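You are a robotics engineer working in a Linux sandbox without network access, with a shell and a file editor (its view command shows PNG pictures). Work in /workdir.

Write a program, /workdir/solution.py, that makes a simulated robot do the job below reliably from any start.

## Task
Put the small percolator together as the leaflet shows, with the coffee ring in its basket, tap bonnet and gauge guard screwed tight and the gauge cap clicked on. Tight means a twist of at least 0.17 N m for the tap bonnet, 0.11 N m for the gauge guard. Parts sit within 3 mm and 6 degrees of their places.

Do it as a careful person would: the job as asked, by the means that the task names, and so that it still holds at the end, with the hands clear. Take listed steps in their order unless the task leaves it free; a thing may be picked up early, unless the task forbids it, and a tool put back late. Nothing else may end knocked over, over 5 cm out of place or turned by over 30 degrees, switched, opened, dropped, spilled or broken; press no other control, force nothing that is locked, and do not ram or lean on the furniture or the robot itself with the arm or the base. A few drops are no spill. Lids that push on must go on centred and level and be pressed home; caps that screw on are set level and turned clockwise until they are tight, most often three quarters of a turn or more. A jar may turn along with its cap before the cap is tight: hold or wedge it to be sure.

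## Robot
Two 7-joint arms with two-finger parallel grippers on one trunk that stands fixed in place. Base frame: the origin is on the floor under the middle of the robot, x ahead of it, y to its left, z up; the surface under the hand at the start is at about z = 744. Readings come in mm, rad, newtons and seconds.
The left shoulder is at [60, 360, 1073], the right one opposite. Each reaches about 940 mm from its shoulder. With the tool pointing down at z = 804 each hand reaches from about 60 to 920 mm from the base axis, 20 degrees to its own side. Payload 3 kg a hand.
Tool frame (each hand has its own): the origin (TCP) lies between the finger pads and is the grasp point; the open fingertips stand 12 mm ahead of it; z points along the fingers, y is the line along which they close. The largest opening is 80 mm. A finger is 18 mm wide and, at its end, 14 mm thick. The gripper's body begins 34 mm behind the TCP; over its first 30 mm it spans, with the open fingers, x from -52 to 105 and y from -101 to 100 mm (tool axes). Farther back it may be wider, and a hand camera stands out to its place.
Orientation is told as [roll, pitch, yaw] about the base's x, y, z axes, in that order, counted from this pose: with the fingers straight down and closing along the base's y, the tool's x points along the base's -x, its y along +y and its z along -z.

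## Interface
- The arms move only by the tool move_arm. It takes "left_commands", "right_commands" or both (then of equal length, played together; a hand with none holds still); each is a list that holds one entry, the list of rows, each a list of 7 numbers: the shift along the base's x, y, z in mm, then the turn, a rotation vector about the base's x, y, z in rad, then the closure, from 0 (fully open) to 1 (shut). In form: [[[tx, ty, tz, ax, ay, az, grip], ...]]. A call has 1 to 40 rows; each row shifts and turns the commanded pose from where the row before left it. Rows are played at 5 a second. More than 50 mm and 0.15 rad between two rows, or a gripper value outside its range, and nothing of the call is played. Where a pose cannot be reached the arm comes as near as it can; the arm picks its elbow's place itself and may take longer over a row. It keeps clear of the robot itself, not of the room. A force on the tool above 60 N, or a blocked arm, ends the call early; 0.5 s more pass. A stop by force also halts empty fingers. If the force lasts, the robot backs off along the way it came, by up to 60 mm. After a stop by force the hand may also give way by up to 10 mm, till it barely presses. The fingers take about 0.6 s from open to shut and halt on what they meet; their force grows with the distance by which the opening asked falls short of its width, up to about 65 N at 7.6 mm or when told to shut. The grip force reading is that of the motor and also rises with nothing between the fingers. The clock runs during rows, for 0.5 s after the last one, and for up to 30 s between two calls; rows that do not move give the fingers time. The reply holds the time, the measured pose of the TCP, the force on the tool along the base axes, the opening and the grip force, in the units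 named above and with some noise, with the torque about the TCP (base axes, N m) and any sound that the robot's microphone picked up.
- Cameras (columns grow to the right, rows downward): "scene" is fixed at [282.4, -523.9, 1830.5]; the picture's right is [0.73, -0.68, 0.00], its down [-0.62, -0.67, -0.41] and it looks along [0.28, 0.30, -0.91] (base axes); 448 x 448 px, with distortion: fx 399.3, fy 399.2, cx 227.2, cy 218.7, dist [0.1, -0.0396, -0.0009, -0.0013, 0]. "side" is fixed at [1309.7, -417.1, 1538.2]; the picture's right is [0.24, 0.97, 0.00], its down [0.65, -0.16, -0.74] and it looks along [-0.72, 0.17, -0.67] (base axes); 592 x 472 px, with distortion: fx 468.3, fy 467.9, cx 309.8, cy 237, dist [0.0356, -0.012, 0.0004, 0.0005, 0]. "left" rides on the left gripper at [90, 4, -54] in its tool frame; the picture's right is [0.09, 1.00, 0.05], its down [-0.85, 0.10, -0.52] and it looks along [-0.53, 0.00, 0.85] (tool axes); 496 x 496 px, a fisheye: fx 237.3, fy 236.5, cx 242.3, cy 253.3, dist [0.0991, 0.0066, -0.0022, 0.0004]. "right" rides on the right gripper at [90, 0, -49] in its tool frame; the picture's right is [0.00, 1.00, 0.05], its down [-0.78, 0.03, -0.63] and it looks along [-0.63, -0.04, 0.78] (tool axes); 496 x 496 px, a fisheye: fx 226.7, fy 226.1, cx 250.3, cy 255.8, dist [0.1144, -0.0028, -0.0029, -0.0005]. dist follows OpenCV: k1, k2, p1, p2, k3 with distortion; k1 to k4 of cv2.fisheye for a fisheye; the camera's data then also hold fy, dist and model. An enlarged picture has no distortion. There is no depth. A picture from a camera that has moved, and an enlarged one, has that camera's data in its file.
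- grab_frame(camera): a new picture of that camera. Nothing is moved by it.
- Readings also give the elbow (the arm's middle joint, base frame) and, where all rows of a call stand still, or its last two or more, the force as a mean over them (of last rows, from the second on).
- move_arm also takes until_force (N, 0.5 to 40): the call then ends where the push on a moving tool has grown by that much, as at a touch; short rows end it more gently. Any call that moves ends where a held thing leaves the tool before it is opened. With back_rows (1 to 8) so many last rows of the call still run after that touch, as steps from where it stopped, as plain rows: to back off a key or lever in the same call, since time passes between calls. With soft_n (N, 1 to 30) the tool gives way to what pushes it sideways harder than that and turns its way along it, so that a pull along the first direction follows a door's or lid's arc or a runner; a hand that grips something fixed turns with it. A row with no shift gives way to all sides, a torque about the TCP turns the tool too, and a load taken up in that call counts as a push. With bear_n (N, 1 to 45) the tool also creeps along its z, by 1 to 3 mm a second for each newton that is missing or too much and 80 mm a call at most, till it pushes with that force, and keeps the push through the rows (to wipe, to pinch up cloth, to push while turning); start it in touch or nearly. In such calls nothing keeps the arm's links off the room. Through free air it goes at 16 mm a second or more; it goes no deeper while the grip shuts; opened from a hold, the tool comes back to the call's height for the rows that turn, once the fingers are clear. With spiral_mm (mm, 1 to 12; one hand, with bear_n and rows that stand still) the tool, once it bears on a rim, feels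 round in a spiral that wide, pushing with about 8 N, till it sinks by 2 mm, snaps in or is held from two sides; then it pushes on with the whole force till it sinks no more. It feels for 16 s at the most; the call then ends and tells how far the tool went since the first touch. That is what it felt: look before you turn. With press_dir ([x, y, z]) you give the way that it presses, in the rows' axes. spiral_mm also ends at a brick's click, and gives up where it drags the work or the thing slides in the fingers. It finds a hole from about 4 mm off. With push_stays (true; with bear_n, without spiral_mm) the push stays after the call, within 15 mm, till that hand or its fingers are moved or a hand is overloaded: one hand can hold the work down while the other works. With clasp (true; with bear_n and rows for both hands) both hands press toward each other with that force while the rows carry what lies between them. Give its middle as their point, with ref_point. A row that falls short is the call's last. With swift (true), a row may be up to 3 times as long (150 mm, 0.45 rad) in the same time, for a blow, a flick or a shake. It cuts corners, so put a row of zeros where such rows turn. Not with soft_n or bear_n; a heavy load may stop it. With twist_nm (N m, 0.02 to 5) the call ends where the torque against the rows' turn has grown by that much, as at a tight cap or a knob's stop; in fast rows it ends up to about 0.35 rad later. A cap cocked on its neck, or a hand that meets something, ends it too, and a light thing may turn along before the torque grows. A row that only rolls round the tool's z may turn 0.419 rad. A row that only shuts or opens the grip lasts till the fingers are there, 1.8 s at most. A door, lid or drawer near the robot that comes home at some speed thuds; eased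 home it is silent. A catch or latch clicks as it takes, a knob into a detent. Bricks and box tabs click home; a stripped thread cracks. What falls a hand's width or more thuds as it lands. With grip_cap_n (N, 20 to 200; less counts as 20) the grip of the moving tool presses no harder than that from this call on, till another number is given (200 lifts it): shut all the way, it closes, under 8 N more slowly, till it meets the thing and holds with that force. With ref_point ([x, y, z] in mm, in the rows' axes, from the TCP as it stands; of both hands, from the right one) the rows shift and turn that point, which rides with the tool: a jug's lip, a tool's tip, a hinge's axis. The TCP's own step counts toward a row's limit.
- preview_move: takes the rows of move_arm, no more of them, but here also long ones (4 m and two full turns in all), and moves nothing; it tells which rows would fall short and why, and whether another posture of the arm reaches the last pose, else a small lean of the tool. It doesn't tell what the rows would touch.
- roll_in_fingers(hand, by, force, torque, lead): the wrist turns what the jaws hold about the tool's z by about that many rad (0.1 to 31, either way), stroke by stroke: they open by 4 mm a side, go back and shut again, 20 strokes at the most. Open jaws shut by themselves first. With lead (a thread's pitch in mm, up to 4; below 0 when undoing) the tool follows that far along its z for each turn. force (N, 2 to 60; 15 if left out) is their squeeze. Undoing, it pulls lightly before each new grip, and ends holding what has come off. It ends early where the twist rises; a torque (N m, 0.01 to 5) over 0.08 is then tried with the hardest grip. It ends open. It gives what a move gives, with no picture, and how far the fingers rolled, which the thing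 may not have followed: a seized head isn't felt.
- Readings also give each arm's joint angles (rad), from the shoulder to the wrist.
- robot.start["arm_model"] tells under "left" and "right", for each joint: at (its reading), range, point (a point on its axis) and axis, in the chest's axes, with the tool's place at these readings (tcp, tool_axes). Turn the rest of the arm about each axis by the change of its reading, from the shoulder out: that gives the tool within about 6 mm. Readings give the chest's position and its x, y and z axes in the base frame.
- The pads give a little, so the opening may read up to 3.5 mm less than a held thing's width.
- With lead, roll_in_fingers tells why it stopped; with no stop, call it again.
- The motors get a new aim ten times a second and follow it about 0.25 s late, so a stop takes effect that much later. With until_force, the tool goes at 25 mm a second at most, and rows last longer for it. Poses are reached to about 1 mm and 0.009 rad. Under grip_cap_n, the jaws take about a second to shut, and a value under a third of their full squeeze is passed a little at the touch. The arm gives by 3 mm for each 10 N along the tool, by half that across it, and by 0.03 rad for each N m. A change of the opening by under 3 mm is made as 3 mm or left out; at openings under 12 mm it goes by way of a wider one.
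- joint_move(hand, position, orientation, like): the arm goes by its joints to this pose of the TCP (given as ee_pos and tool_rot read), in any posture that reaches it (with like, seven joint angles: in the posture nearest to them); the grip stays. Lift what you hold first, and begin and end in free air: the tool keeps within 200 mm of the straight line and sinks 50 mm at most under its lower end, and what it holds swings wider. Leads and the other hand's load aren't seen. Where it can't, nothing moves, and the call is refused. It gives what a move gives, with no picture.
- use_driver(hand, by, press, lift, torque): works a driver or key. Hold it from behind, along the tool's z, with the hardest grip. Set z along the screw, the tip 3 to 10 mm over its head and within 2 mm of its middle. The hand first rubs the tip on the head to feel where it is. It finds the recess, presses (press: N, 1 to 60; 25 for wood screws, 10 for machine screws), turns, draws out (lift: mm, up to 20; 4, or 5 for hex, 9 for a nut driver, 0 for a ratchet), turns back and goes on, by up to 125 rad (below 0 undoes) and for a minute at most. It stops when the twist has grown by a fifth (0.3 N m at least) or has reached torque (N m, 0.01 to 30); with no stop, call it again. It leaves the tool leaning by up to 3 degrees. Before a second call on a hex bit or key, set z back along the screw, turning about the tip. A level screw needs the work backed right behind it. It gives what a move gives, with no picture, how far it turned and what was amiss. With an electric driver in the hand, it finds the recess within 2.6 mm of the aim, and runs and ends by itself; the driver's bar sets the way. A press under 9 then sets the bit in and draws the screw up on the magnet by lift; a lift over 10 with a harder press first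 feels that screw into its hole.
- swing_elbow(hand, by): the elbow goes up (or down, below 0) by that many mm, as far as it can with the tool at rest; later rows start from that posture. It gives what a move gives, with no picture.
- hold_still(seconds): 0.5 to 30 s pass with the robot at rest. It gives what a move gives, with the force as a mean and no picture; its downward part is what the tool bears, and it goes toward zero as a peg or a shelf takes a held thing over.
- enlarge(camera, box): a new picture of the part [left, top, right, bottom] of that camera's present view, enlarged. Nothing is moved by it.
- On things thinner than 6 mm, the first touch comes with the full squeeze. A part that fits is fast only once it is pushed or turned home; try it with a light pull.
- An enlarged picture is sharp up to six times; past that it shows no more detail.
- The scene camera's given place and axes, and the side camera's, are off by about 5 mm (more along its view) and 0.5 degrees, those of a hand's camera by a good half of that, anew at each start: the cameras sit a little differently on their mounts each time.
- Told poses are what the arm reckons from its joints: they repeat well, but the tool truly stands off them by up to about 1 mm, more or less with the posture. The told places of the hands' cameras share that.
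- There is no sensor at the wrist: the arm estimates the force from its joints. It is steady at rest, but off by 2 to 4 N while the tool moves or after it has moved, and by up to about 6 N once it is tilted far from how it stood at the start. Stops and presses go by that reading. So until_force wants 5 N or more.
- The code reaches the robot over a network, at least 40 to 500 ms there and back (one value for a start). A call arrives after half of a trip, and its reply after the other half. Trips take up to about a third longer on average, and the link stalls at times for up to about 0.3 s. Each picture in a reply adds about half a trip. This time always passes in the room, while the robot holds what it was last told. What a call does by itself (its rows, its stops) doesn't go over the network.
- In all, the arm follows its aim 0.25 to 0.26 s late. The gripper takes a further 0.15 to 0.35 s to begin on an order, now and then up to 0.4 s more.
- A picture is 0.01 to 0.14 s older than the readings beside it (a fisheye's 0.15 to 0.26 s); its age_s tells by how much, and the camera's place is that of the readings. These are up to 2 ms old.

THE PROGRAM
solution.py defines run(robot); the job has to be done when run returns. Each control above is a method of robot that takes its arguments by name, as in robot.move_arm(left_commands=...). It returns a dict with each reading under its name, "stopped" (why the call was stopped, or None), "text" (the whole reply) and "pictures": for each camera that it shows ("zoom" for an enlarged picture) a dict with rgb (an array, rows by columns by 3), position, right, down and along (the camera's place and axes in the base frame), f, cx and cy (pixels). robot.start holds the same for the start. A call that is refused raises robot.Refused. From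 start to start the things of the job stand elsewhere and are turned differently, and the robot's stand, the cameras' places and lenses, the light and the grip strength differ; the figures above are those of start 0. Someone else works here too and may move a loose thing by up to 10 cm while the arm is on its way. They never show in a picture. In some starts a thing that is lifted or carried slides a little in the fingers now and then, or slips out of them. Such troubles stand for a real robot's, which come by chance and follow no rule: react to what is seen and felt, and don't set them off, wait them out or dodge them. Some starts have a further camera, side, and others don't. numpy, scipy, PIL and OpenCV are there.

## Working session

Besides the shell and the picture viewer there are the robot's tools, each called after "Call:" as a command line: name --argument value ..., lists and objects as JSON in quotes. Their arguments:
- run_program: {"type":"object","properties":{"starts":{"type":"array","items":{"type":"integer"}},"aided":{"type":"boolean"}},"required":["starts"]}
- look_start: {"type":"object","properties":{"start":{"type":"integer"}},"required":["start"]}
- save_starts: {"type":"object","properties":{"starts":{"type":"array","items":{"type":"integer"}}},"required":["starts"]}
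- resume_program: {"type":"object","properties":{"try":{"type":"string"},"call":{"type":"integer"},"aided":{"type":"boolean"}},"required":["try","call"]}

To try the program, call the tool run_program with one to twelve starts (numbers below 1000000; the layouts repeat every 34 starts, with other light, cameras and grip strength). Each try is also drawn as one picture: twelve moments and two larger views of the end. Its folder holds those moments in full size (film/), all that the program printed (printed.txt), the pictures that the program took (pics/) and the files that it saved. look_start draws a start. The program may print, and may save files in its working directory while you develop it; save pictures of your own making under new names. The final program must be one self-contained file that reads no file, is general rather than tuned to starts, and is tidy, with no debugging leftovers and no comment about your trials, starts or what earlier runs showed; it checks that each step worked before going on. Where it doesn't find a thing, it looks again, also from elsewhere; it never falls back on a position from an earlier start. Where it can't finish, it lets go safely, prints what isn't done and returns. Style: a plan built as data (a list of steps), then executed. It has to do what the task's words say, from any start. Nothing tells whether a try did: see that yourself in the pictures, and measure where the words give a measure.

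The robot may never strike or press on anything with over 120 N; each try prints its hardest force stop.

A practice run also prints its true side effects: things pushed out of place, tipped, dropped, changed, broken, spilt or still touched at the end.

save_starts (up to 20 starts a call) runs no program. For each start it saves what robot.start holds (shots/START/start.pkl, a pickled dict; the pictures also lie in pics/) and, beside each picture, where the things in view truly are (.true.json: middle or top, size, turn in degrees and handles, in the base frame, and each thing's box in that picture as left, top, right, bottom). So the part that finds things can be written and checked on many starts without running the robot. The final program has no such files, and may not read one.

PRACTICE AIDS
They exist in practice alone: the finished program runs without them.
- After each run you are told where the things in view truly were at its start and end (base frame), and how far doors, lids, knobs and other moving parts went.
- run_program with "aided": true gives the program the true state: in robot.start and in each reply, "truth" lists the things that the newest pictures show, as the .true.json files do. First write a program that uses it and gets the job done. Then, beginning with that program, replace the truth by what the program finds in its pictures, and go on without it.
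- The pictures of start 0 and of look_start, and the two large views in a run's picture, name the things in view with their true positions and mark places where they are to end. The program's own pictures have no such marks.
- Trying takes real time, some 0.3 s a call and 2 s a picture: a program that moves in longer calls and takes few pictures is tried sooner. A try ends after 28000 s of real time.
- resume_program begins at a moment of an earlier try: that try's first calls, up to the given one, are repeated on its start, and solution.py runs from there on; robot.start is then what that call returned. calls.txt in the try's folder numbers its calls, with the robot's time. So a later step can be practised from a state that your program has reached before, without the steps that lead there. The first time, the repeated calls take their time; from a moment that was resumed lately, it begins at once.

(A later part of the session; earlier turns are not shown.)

View /workdir/v/m.png

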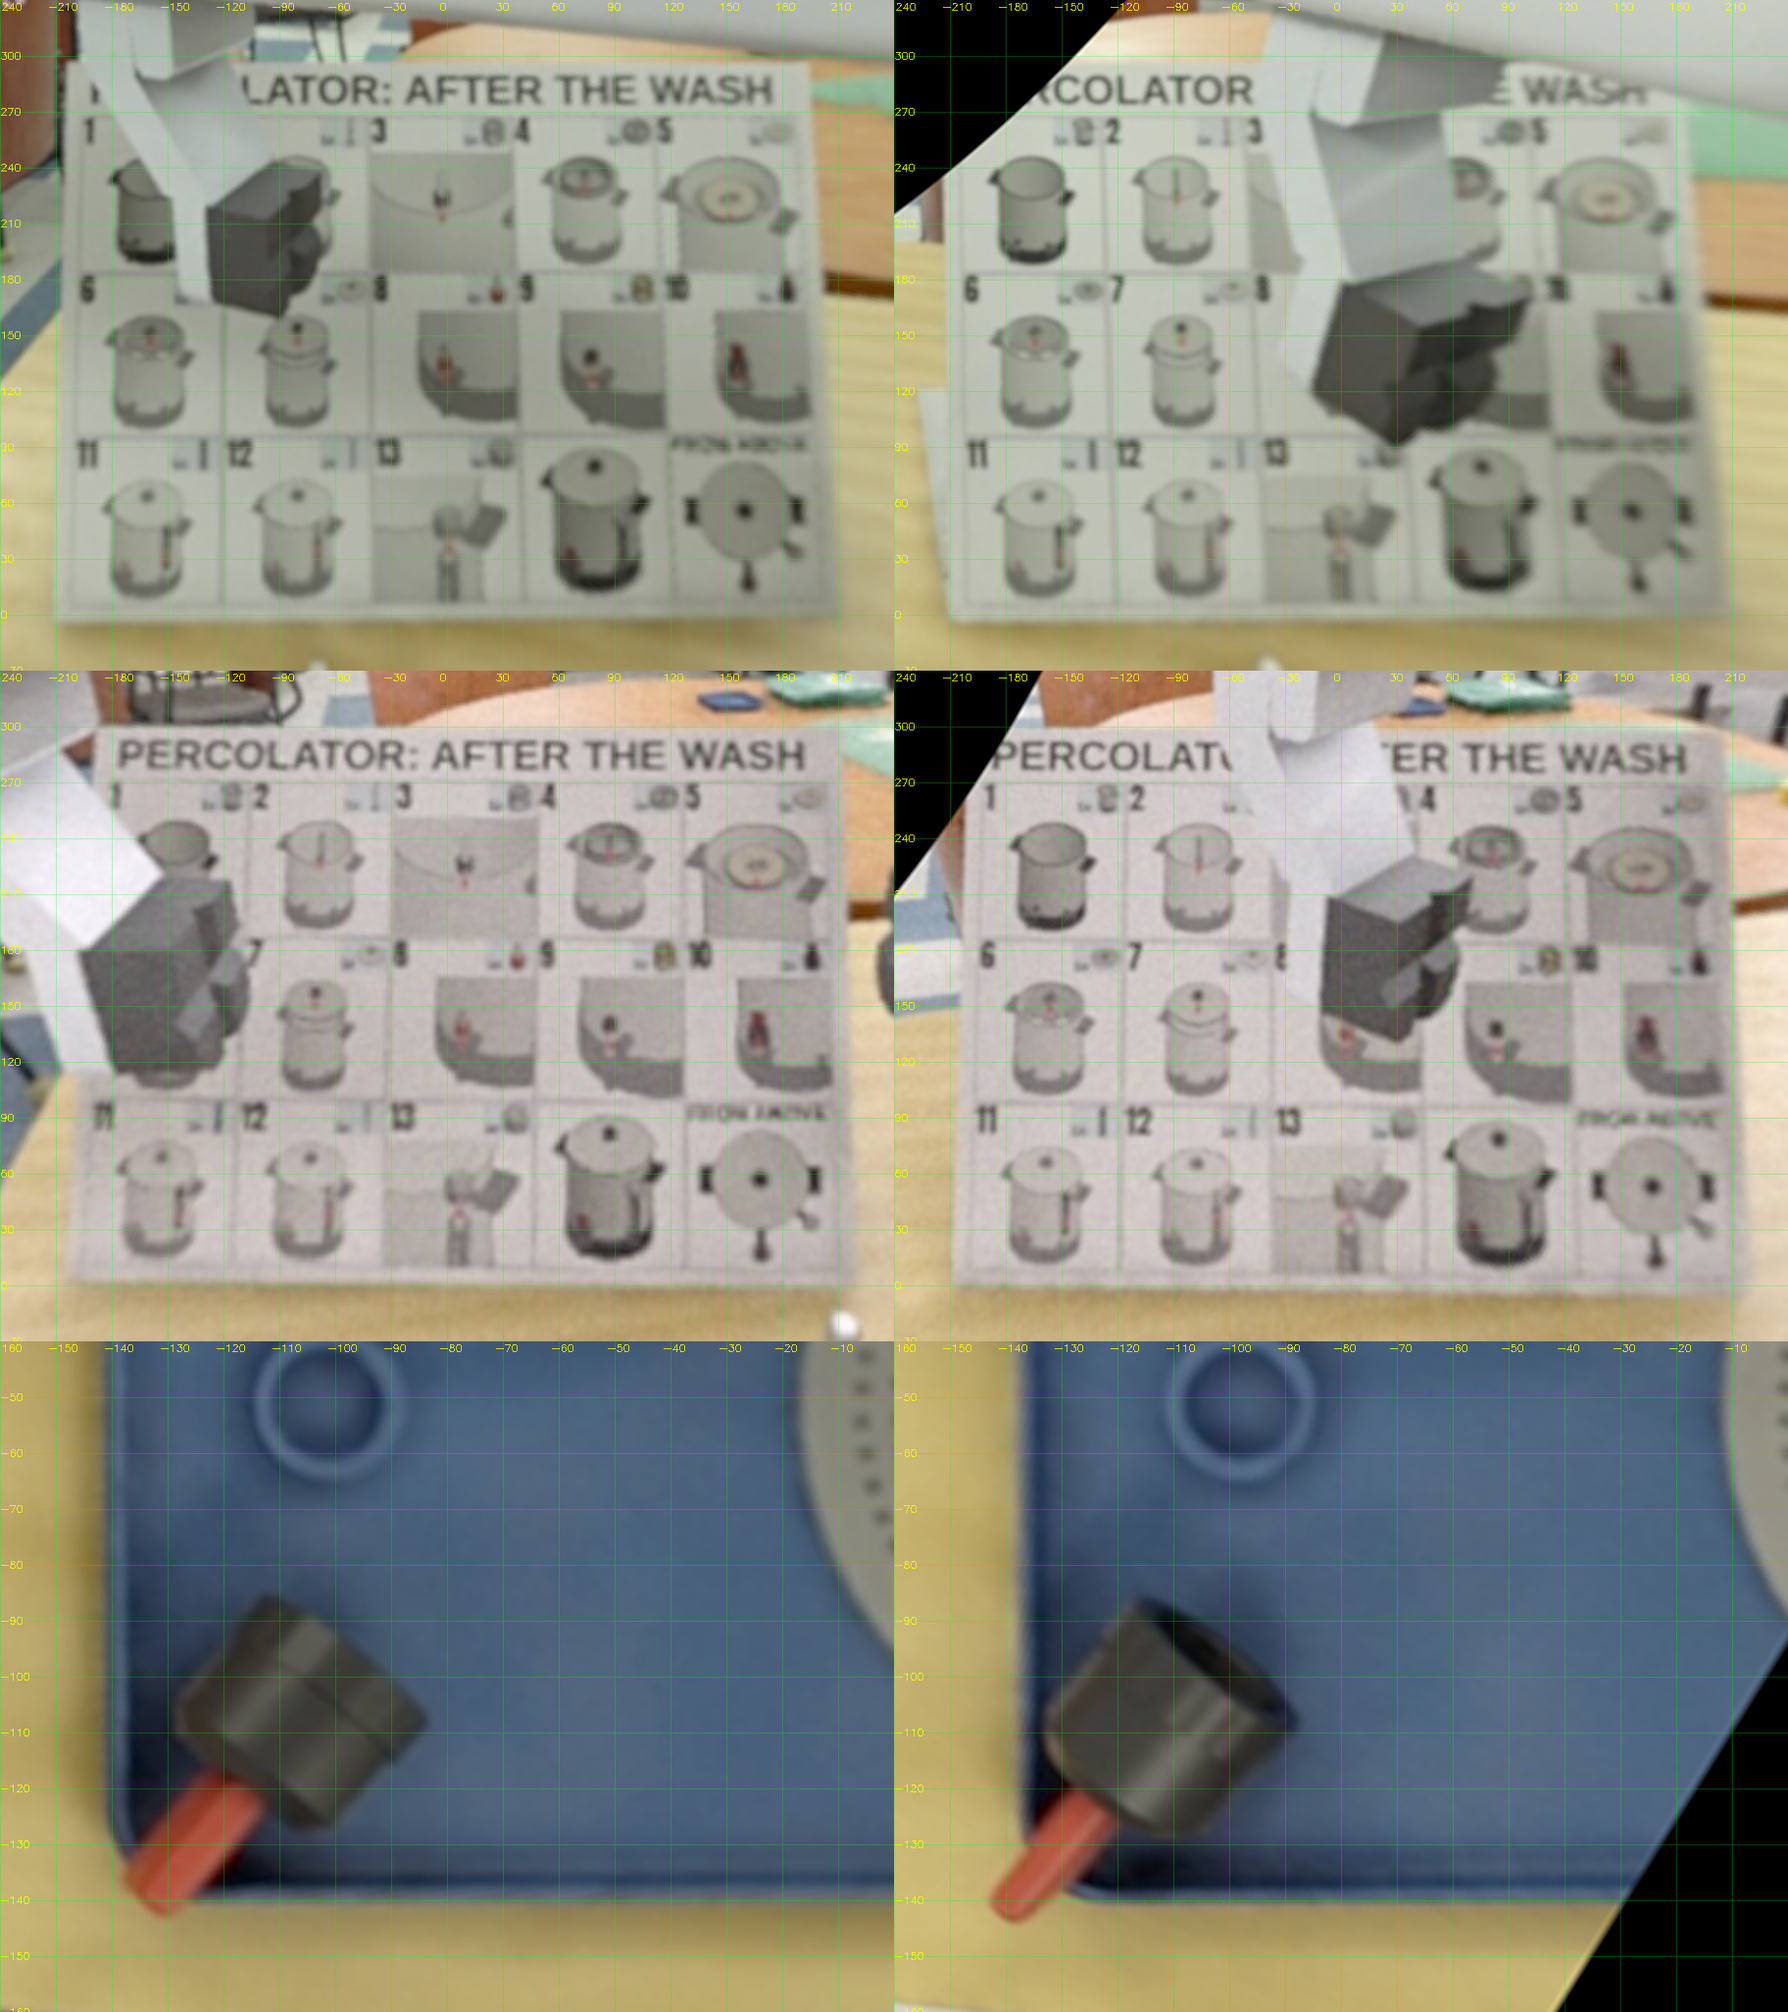

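```bash
cd /workdir && ls && ls dev && wc -l dev/*.py && cat dev/a_geom.py dev/b_kin.py
```

```text
cal1.pkl
cal1.py
cal2.pkl
cal2.py
dev
mk.sh
mont.py
pics
rect.py
runs
shots
solution.py
start0
t1.py
t2.py
t3.py
t4.py
t5.py
t6.py
t7.py
t8.py
tr.py
v
a_geom.py
b_kin.py
base0.py
c_shapes.py
e1.py
e2.py
e3.py
e4.py
e5.py
e_plan.py
f_arm.py
g_exp.py
h_exp.py
x1.py
  114 dev/a_geom.py
   74 dev/b_kin.py
   46 dev/base0.py
   58 dev/c_shapes.py
   16 dev/e1.py
   51 dev/e2.py
   17 dev/e3.py
   13 dev/e4.py
   26 dev/e5.py
  125 dev/e_plan.py
   88 dev/f_arm.py
   98 dev/g_exp.py
  117 dev/h_exp.py
   25 dev/x1.py
  868 total
"""Puts the small percolator together as its leaflet shows.

Lengths are in mm and angles in rad. A part's frame has its origin in the middle of its
foot and its z along its axis; the pot's x points at the tap.
"""
from dataclasses import dataclass, field, replace
from math import atan2, ceil, cos, pi, radians as rad, sin

import cv2
import numpy as np
from scipy.optimize import least_squares
from scipy.spatial.transform import Rotation


class Trouble(Exception):
    """Something did not work; the text says what."""


# ---------------------------------------------------------------- geometry

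UP = np.array([0.0, 0.0, 1.0])
TOOL_DOWN = np.diag([-1.0, 1.0, -1.0])


def vec(*values):
    return np.array(values, float)


def norm(v):
    return np.sqrt(np.sum(np.square(v), axis=-1))


def unit(v):
    return v / (norm(v)[..., None] + 1e-12)


def wrap(angle):
    return (angle + pi) % (2 * pi) - pi


def heading(v):
    return np.arctan2(v[..., 1], v[..., 0])


def level(angle):
    """The level unit vector with this heading."""
    return np.stack([np.cos(angle), np.sin(angle), np.zeros_like(angle, float)], -1)


def turn(rotvec):
    rotvec = np.asarray(rotvec, float)
    return Rotation.from_rotvec(rotvec.reshape(-1, 3)).as_matrix().reshape(rotvec.shape + (3,))


def rotvec(matrix):
    return Rotation.from_matrix(matrix).as_rotvec()


def apply(matrix, v):
    return np.einsum("...ij,...j->...i", matrix, v)


def attitude(yaw, tilt=0.0):
    """Tool axes with level jaws; a positive tilt leans the hand to its camera's side."""
    return turn(np.multiply.outer(yaw, UP)) @ turn(np.multiply.outer(tilt, vec(0, -1, 0))) @ TOOL_DOWN


def lattice(*axes):
    return np.stack(np.meshgrid(*axes, indexing="ij"), -1).reshape(-1, len(axes))


def span(low, high, step):
    return np.linspace(low, high, ceil(abs(high - low) / step) + 1)


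def box_points(low, high, step):
    """Points on the faces of a box."""
    points = lattice(*[span(a, b, step) for a, b in zip(low, high)])
    return points[(np.isclose(points, low) | np.isclose(points, high)).any(1)]


@dataclass(frozen=True)
class Pose:
    p: np.ndarray
    R: np.ndarray = field(default_factory=lambda: np.eye(3))

    def __matmul__(self, other):
        return Pose(self.p + self.R @ other.p, self.R @ other.R)

    def inverse(self):
        return Pose(-self.p @ self.R, self.R.T)

    def out(self, points):
        return points @ self.R.T + self.p

    def into(self, points):
        return (points - self.p) @ self.R

    def shifted(self, shift):
        return Pose(self.p + shift, self.R)

    @property
    def axis(self):
        return self.R[:, 2]

    @property
    def lean(self):
        return float(np.arccos(np.clip(self.R[2, 2], -1, 1)))


def upright(p, yaw=0.0):
    return Pose(np.asarray(p, float), turn(yaw * UP))


# ---------------------------------------------------------------- kinematics

class Chain:
    """One arm's joints; all methods work on many postures at once."""

    def __init__(self, start, side):
        model, axes = start["arm_model"][side], np.array(start["chest axes"])
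        chest = Pose(np.array(start["chest position"]), axes.T)
        self.at = np.array(model["at"])
        self.low, self.high = np.array(model["range"]).T
        self.points = chest.out(np.array(model["point"]))
        self.axes = unit(np.array(model["axis"]) @ axes)
        tool_axes = Rotation.from_matrix(np.array(model["tool_axes"]).T).as_matrix()
        self.tool = chest @ Pose(np.array(model["tcp"]), tool_axes)
        self.shoulder = self.points[0]
        self.sense = np.sign(self.axes[0, 2])

    def forward(self, q):
        """The tool's place and axes, and each joint's point and axis."""
        R, shift = np.tile(np.eye(3), (len(q), 1, 1)), np.zeros((len(q), 3))
        points, axes = [], []
        for point, axis, angle in zip(self.points, self.axes, (q - self.at).T):
            points.append(R @ point + shift)
            axes.append(R @ axis)
            K = np.cross(np.eye(3), axis)
            R = R @ (np.eye(3) + np.multiply.outer(np.sin(angle), K)
                     + np.multiply.outer(1 - np.cos(angle), K @ K))
            shift = points[-1] - R @ point
        return R @ self.tool.p + shift, R @ self.tool.R, np.stack(points, 1), np.stack(axes, 1)

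    def solve(self, p, R, q, rounds, straighten=0.0):
        """Postures for the poses, by least steps from q, and by how many mm each misses."""
        for _ in range(rounds):
            at, axes_now, points, axes = self.forward(q)
            error = np.c_[(p - at) / 300, rotvec(R @ axes_now.transpose(0, 2, 1))]
            miss = 300 * norm(error)
            error *= np.minimum(1, 120 / (miss + 1e-9))[:, None]
            Jt = np.concatenate([np.cross(axes, at[:, None] - points) / 300, axes], 2)
            J = Jt.transpose(0, 2, 1)
            pull = -straighten * q * (np.arange(7) == 2)
            step = np.linalg.solve(J @ Jt + 2e-3 * np.eye(6), (error - apply(J, pull))[..., None])
            q = np.clip(q + pull + (Jt @ step)[..., 0], self.low, self.high)
        return q, miss

    def unwrap(self, p, yaw):
        """The yaw among its equals that the last joint can take at p."""
        middle = heading(p - self.shoulder) - self.sense * (self.low[6] + self.high[6]) / 2
        return middle + wrap(yaw - middle)

    def posture(self, p, yaw, tilt):
        """Postures with the elbow up for these poses, and the least room left to a limit."""
        bearing = heading(p - self.shoulder)
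        q = np.tile(vec(0, 0.4, 0, 1.9, 0, 0.9, 0), (len(p), 1))
        q[:, 0], q[:, 6] = self.sense * bearing, self.sense * (bearing - self.unwrap(p, yaw))
        q, miss = self.solve(p, attitude(yaw, tilt), q, 22, straighten=0.5)
        return q, np.where(miss < 2, self.slack(q), -1.0)

    def slack(self, q):
        stretched = q[:, 3] - 0.6
        return np.minimum(np.minimum(q - self.low, self.high - q).min(1), stretched)

    def underside(self, q):
        """Points under the wrist, the forearm and the elbow."""
        _, _, points, axes = self.forward(q)
        wrist, across = points[:, 5], axes[:, 5]
        back = axes[:, 4] * np.sign(np.sum(axes[:, 4] * (points[:, 3] - wrist), 1))[:, None]
        balls = [(wrist + along * back + aside * across, radius) for along, aside, radius in (
            (0, 0, 55), (0, 75, 52), (0, -75, 52), (75, 80, 38), (75, -80, 38), (140, 60, 40),
            (140, -60, 40), (220, 0, 60), (300, 0, 62), (380, 0, 62))]
        balls.append((points[:, 3], 70))
        rim = np.r_[[-UP], 0.8 * level(np.arange(6) * pi / 3) - 0.6 * UP]
        return np.concatenate([centre[:, None] + radius * rim for centre, radius in balls], 1)
```

```bash
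cd /workdir && cat dev/c_shapes.py dev/e_plan.py dev/f_arm.py
```

```text
# ---------------------------------------------------------------- shapes

class Lathe:
    def __init__(self, profile, at=None):
        self.profile, self.at = np.array(profile, float), at or Pose(vec(0, 0, 0))

    def cloud(self):
        rings = np.concatenate([np.linspace(a, b, ceil(norm(b - a) / 2.5) + 1)
                                for a, b in zip(self.profile, self.profile[1:])])
        return self.at.out(np.concatenate([
            r * level(span(0, 2 * pi, 2.5 / max(r, 1))) + z * UP for r, z in rings]))


class Block:
    def __init__(self, low, high, at=None):
        self.low, self.high, self.at = vec(*low), vec(*high), at or Pose(vec(0, 0, 0))

    def cloud(self):
        return self.at.out(box_points(self.low, self.high, 3))


class Shape:
    def __init__(self, *pieces):
        self.pieces = pieces
        self.cloud = np.concatenate([piece.cloud() for piece in pieces])


def pipe(bearing, start):
    return Pose(start, turn(bearing * UP) @ turn(vec(0, pi / 2, 0)))


TAP = vec(131, 0, 0)
GAUGE = 120 * level(rad(50))
SHAPES = {
    "percolator": Shape(
        Lathe([(0, 0), (87, 0), (87, 55), (85, 55), (85, 225), (82, 225), (82, 50), (0, 50)]),
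        Block((-28, 80, 185), (28, 112, 197)), Block((-28, -112, 185), (28, -80, 197)),
        Lathe([(0, 44), (13, 66), (13, 97.5), (9.5, 97.5), (9.5, 72), (0, 72)], Pose(TAP)),
        Lathe([(8, 0), (8, 35)], pipe(0, vec(85, 0, 75))),
        Lathe([(0, 61), (12, 61), (12, 81.5), (7.5, 81.5), (7.5, 89.5), (0, 89.5)], Pose(GAUGE)),
        Lathe([(6, 0), (6, 25)], pipe(rad(50), 85 * level(rad(50)) + 71 * UP))),
    "pump stem": Shape(Lathe([(0, 0), (19, 0), (19, 3), (5, 12), (5, 70), (9, 70), (9, 72), (5, 72), (5, 148.5), (3.5, 150), (0, 150)])),
    "stem spring": Shape(Lathe([(7.5, 0), (9.5, 0), (9.5, 16), (7.5, 16)])),
    "basket": Shape(Lathe([(5.5, 0), (66, 0), (66, 41), (63.5, 41), (63.5, 2), (9, 2), (9, 49), (5.5, 49)])),
    "coffee ring": Shape(Lathe([(17, 9), (22, 1), (44, 1), (50, 9), (44, 17), (22, 17), (17, 9)])),
    "spreader plate": Shape(Lathe([(10, 0), (68, 0), (68, 2.5), (13.5, 2.5), (13.5, 16), (10, 16)])),
    "lid": Shape(Lathe([(0, 0), (81, 0), (81, 10), (88, 10), (88, 13), (8.5, 25), (8.5, 33), (16.5, 33), (16.5, 47), (0, 47)])),
    "seat cup": Shape(Lathe([(0, 0), (7, 0), (9, 3), (9, 14.5), (4, 14.5), (4, 38), (0, 38)])),
    "tap spring": Shape(Lathe([(6, 0), (8, 0), (8, 14), (6, 14)])),
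    "bonnet": Shape(Lathe([(0, 0), (18, 0), (18, 8), (17.25, 8), (17.25, 21), (13, 27), (0, 27)]), Block((-10, -3.5, 27), (10, 3.5, 56))),
    "gauge guard": Shape(Lathe([(7.7, 0), (11, 0), (11, 125), (7.7, 125)])),
    "sight tube": Shape(Lathe([(0, 0), (6.5, 0), (6.5, 127), (0, 127)])),
    "gauge cap": Shape(Lathe([(11, 0), (15, 0), (15, 19.5), (12, 24), (0, 24)])),
    "tray": Shape(Block((-140, -140, 0), (140, 140, 4)), *[Block((-140, 132, 0), (140, 140, 12), upright((0, 0, 0), k * pi / 2)) for k in range(4)]),
    "leaflet": Shape(Block((-3, -210, 0), (3, 210, 290), Pose(vec(0, 0, 0), turn(vec(0, rad(25), 0))))),
}


# ---------------------------------------------------------------- planning

WIDEST = 80.0
PAD = 3.5  # the pads' middle lies this far ahead of the TCP
HAND = np.concatenate([
    box_points((-21, -101, -60), (21, 101, -34), 14), box_points((-29, -101, -105), (29, 101, -70), 18),
    box_points((-52, -17, -82), (-30, 17, -44), 13), box_points((30, -26, -92), (107, 26, -46), 15),
    (46 * level(span(0, 2 * pi, 0.3)) + span(-230, -110, 20)[:, None, None] * UP).reshape(-1, 3),
    box_points((-25, -88, -160), (25, 88, -125), 25)])
YAWS = np.arange(24) * pi / 12
TILTS = np.radians([0, -8, 8, -15, 15, -22, 22, -30, 28])
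STEEP_TILTS = np.radians([-55, -48, -41, -34, -27, -20, 0, 16, 22, 28])


def finger_points(inner, outer):
    """The room that both fingers take at openings between inner and outer."""
    one = np.concatenate([
        box_points((-9, inner / 2 + 3, -5), (9, outer / 2 + 14, 12), 4.5),
        box_points((-10, inner / 2 + 12, -34), (10, outer / 2 + 25, -16), 7)])
    return np.r_[one, one * vec(1, -1, 1)]


class Relief:
    """How high things stand over the table, as a map."""

    CELL, CORNER, SIZE = 2.0, vec(-100, -1000), (700, 1000)

    def __init__(self, table, clouds):
        points = np.concatenate(clouds)
        self.maps = {0: np.full(self.SIZE, table, np.float32)}
        np.maximum.at(self.maps[0], self.cells(points), points[:, 2].astype(np.float32))

    def cells(self, points):
        index = np.rint((points[..., :2] - self.CORNER) / self.CELL).astype(int)
        return index[..., 0].clip(0, self.SIZE[0] - 1), index[..., 1].clip(0, self.SIZE[1] - 1)

    def lack(self, points, aside, above):
        """By how much each set of points must rise to keep these distances."""
        if aside not in self.maps:
            size = 2 * ceil(aside / self.CELL) + 1
            disc = cv2.getStructuringElement(cv2.MORPH_ELLIPSE, (size, size))
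            self.maps[aside] = cv2.dilate(self.maps[0], disc)
        return np.max(self.maps[aside][self.cells(points)] + above - points[..., 2], -1)


@dataclass(frozen=True)
class Stance:
    """A pose of one hand with level jaws."""
    p: np.ndarray
    yaw: float
    tilt: float
    cost: float = 0.0

    @property
    def pose(self):
        return Pose(self.p, attitude(self.yaw, self.tilt))

    def raised(self, height):
        return replace(self, p=self.p + height * UP)


def stance_of(pose):
    x, y, z = pose.R.T
    return Stance(pose.p, atan2(-y[0], y[1]), atan2(-x[2], -z[2]))


def carried(points, p, R):
    return p[:, None] + points @ R.transpose(0, 2, 1)


def rate(chain, relief, p, yaw, tilt, fingers, rise, top):
    """The stances that can be had at most `rise` above p and left upward to `top`, best first."""
    R = attitude(yaw, tilt)
    hand, tips = carried(HAND, p, R), carried(fingers, p, R)
    lack = np.maximum(relief.lack(hand, 5, 3.5), relief.lack(tips, 2, 1.2)).clip(0)
    keep = lack <= rise
    if not keep.any():
        return []
    cramped = ((relief.lack(hand, 14, 9) > lack).astype(float) + (relief.lack(hand, 9, 5) > lack)
               + 1.5 * (relief.lack(tips, 5, 0) > lack + 3))[keep]
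    p, yaw, tilt, lack = (p + lack[:, None] * UP)[keep], yaw[keep], tilt[keep], lack[keep]
    q, slack = chain.posture(p, yaw, tilt)
    high = np.c_[p[:, :2], np.maximum(p[:, 2] + 30, np.broadcast_to(top, keep.shape)[keep])]
    slack = np.minimum(slack, chain.posture(high, yaw, tilt)[1] + 0.04)
    arm = chain.underside(q)
    fine = (slack > 0.08) & (relief.lack(arm, 14, 5) <= 0)
    cost = (cramped + (relief.lack(arm, 30, 30) > 0) + (tilt / rad(20)) ** 2 + lack / 10
            + 2 * (1 - slack / 0.4).clip(0) ** 2 + 0.03 * q[:, 6] ** 2 + 0.5 * q[:, 4] ** 2)
    yaw = chain.unwrap(p, yaw)
    return [Stance(p[i], yaw[i], tilt[i], cost[i]) for i in np.argsort(cost) if fine[i]]


def arch(heights):
    """The lowest profile without dips that lies over all these heights."""
    n = np.arange(len(heights))
    i, j, k = n[:, None, None], n[None, :, None], n[None, None, :]
    chord = heights[i] + (heights[j] - heights[i]) * (k - i) / np.maximum(j - i, 1)
    return np.where((i <= k) & (k <= j), chord, -np.inf).max((0, 1))


def route(chain, relief, start, goal, load):
    """Stances that lead up from start, over everything and down to goal, or None."""
    yaws = [chain.unwrap(end.p, end.yaw) for end in (start, goal)]
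    count = 2 + int(max(norm(goal.p - start.p) / 32, abs(yaws[1] - yaws[0]) / 0.12,
                        abs(goal.tilt - start.tilt) / 0.08))
    share = np.linspace(0, 1, count)
    yaw, tilt = np.linspace(*yaws, count), np.linspace(start.tilt, goal.tilt, count)
    R, points = attitude(yaw, tilt), np.r_[HAND, load]
    for margin, pull in ((26, 0), (26, 70), (26, -70), (14, 0), (14, 70), (14, 140), (9, 40)):
        p = np.linspace(start.p, goal.p, count)
        p -= (pull * np.sin(pi * share))[:, None] * level(heading(p - chain.shoulder))
        lack = np.maximum(relief.lack(carried(points, p, R), margin, margin), 0)
        p[:, 2] += np.maximum.reduce([np.r_[0, lack[:-1]], lack, np.r_[lack[1:], 0]])
        for _ in range(3):
            p[:, 2] = arch(p[:, 2])
            q, slack = chain.posture(p, yaw, tilt)
            lack = relief.lack(chain.underside(q), margin, margin).clip(0)
            p[:, 2] += 1.5 * lack
            if slack.min() < 0.02 or not lack.any():
                break
        if slack.min() >= 0.02 and not lack.any():
            return [Stance(*values) for values in zip(p, yaw, tilt)] + [replace(goal, yaw=yaws[1])]
    return None


# ---------------------------------------------------------------- the arms

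class Arm:
    def __init__(self, robot, side):
        self.robot, self.side = robot, side
        self.chain = Chain(robot.start, side)
        self.reply = robot.start
        self.aim = self.pose
        self.closure = 1 - min(self.gap, WIDEST) / WIDEST

    def reading(self, name):
        return np.array(self.reply[f"{self.side}_{name}"], float)

    @property
    def pose(self):
        axes = Rotation.from_euler("xyz", self.reading("tool_rot")).as_matrix() @ TOOL_DOWN
        return Pose(self.reading("ee_pos"), axes)

    @property
    def stance(self):
        return stance_of(self.aim)

    @property
    def gap(self):
        return float(self.reading("finger_gap"))

    def call(self, control, **arguments):
        try:
            self.reply = getattr(self.robot, control)(**arguments)
        except self.robot.Refused as refusal:
            raise Trouble(f"{control} was refused: {refusal}") from None

    def play(self, poses, **options):
        """Goes through the poses, a row each; tells why it stopped early, or None."""
        for first in range(0, len(poses), 40):
            chunk = poses[first:first + 40]
            rows = [[*map(float, b.p - a.p), *map(float, rotvec(b.R @ a.R.T)), self.closure]
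                    for a, b in zip([self.aim] + chunk, chunk)]
            self.call("move_arm", **{f"{self.side}_commands": [rows]}, **options)
            now, self.aim = self.pose, chunk[-1]
            if self.reply["stopped"] or norm(now.p - self.aim.p) > 2 or norm(rotvec(now.R @ self.aim.R.T)) > 0.02:
                self.aim = now
            if self.reply["stopped"]:
                return self.reply["stopped"]
        return None

    def line(self, start, goal, step=35, swing=0.13):
        shift, turned = goal.p - start.p, rotvec(goal.R @ start.R.T)
        count = max(1, ceil(norm(shift) / step), ceil(norm(turned) / swing))
        return [Pose(start.p + s * shift, turn(s * turned) @ start.R) for s in np.arange(1, count + 1) / count]

    def go(self, goal, step=35, **options):
        return self.play(self.line(self.aim, goal, step), **options)

    def shift(self, shift, step=35, **options):
        return self.go(self.aim.shifted(shift), step, **options)

    def follow(self, stances):
        """Travels along a route, and raises the elbow whenever it has sunk aside."""
        poses = [self.aim]
        for stance in stances:
            poses += self.line(poses[-1], stance.pose, 42)
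        poses = poses[1:]
        while poses:
            if abs(self.reading("joint angles")[2]) > 0.3:
                self.call("swing_elbow", hand=self.side, by=150)
            q, count = self.reading("joint angles")[None], 0
            while count < len(poses) and (count < 4 or abs(q[0, 2]) < 0.55):
                q, _ = self.chain.solve(poses[count].p[None], poses[count].R[None], q, 3)
                count += 1
            stop = self.play(poses[:count])
            if stop or norm(self.pose.p - poses[count - 1].p) > 10:
                raise Trouble(f"the {self.side} arm was held up on its way ({stop})")
            poses = poses[count:]

    def open(self, gap):
        self.closure = 1 - min(gap, WIDEST) / WIDEST
        self.play([self.aim])

    def shut(self, force):
        self.closure = 1.0
        self.play([self.aim], grip_cap_n=force)

    def lower(self, depth, step=1.0, force=6):
        """Goes down till it has gone that far or has met something; tells which."""
        return bool(self.shift(-depth * UP, step, until_force=force))
```

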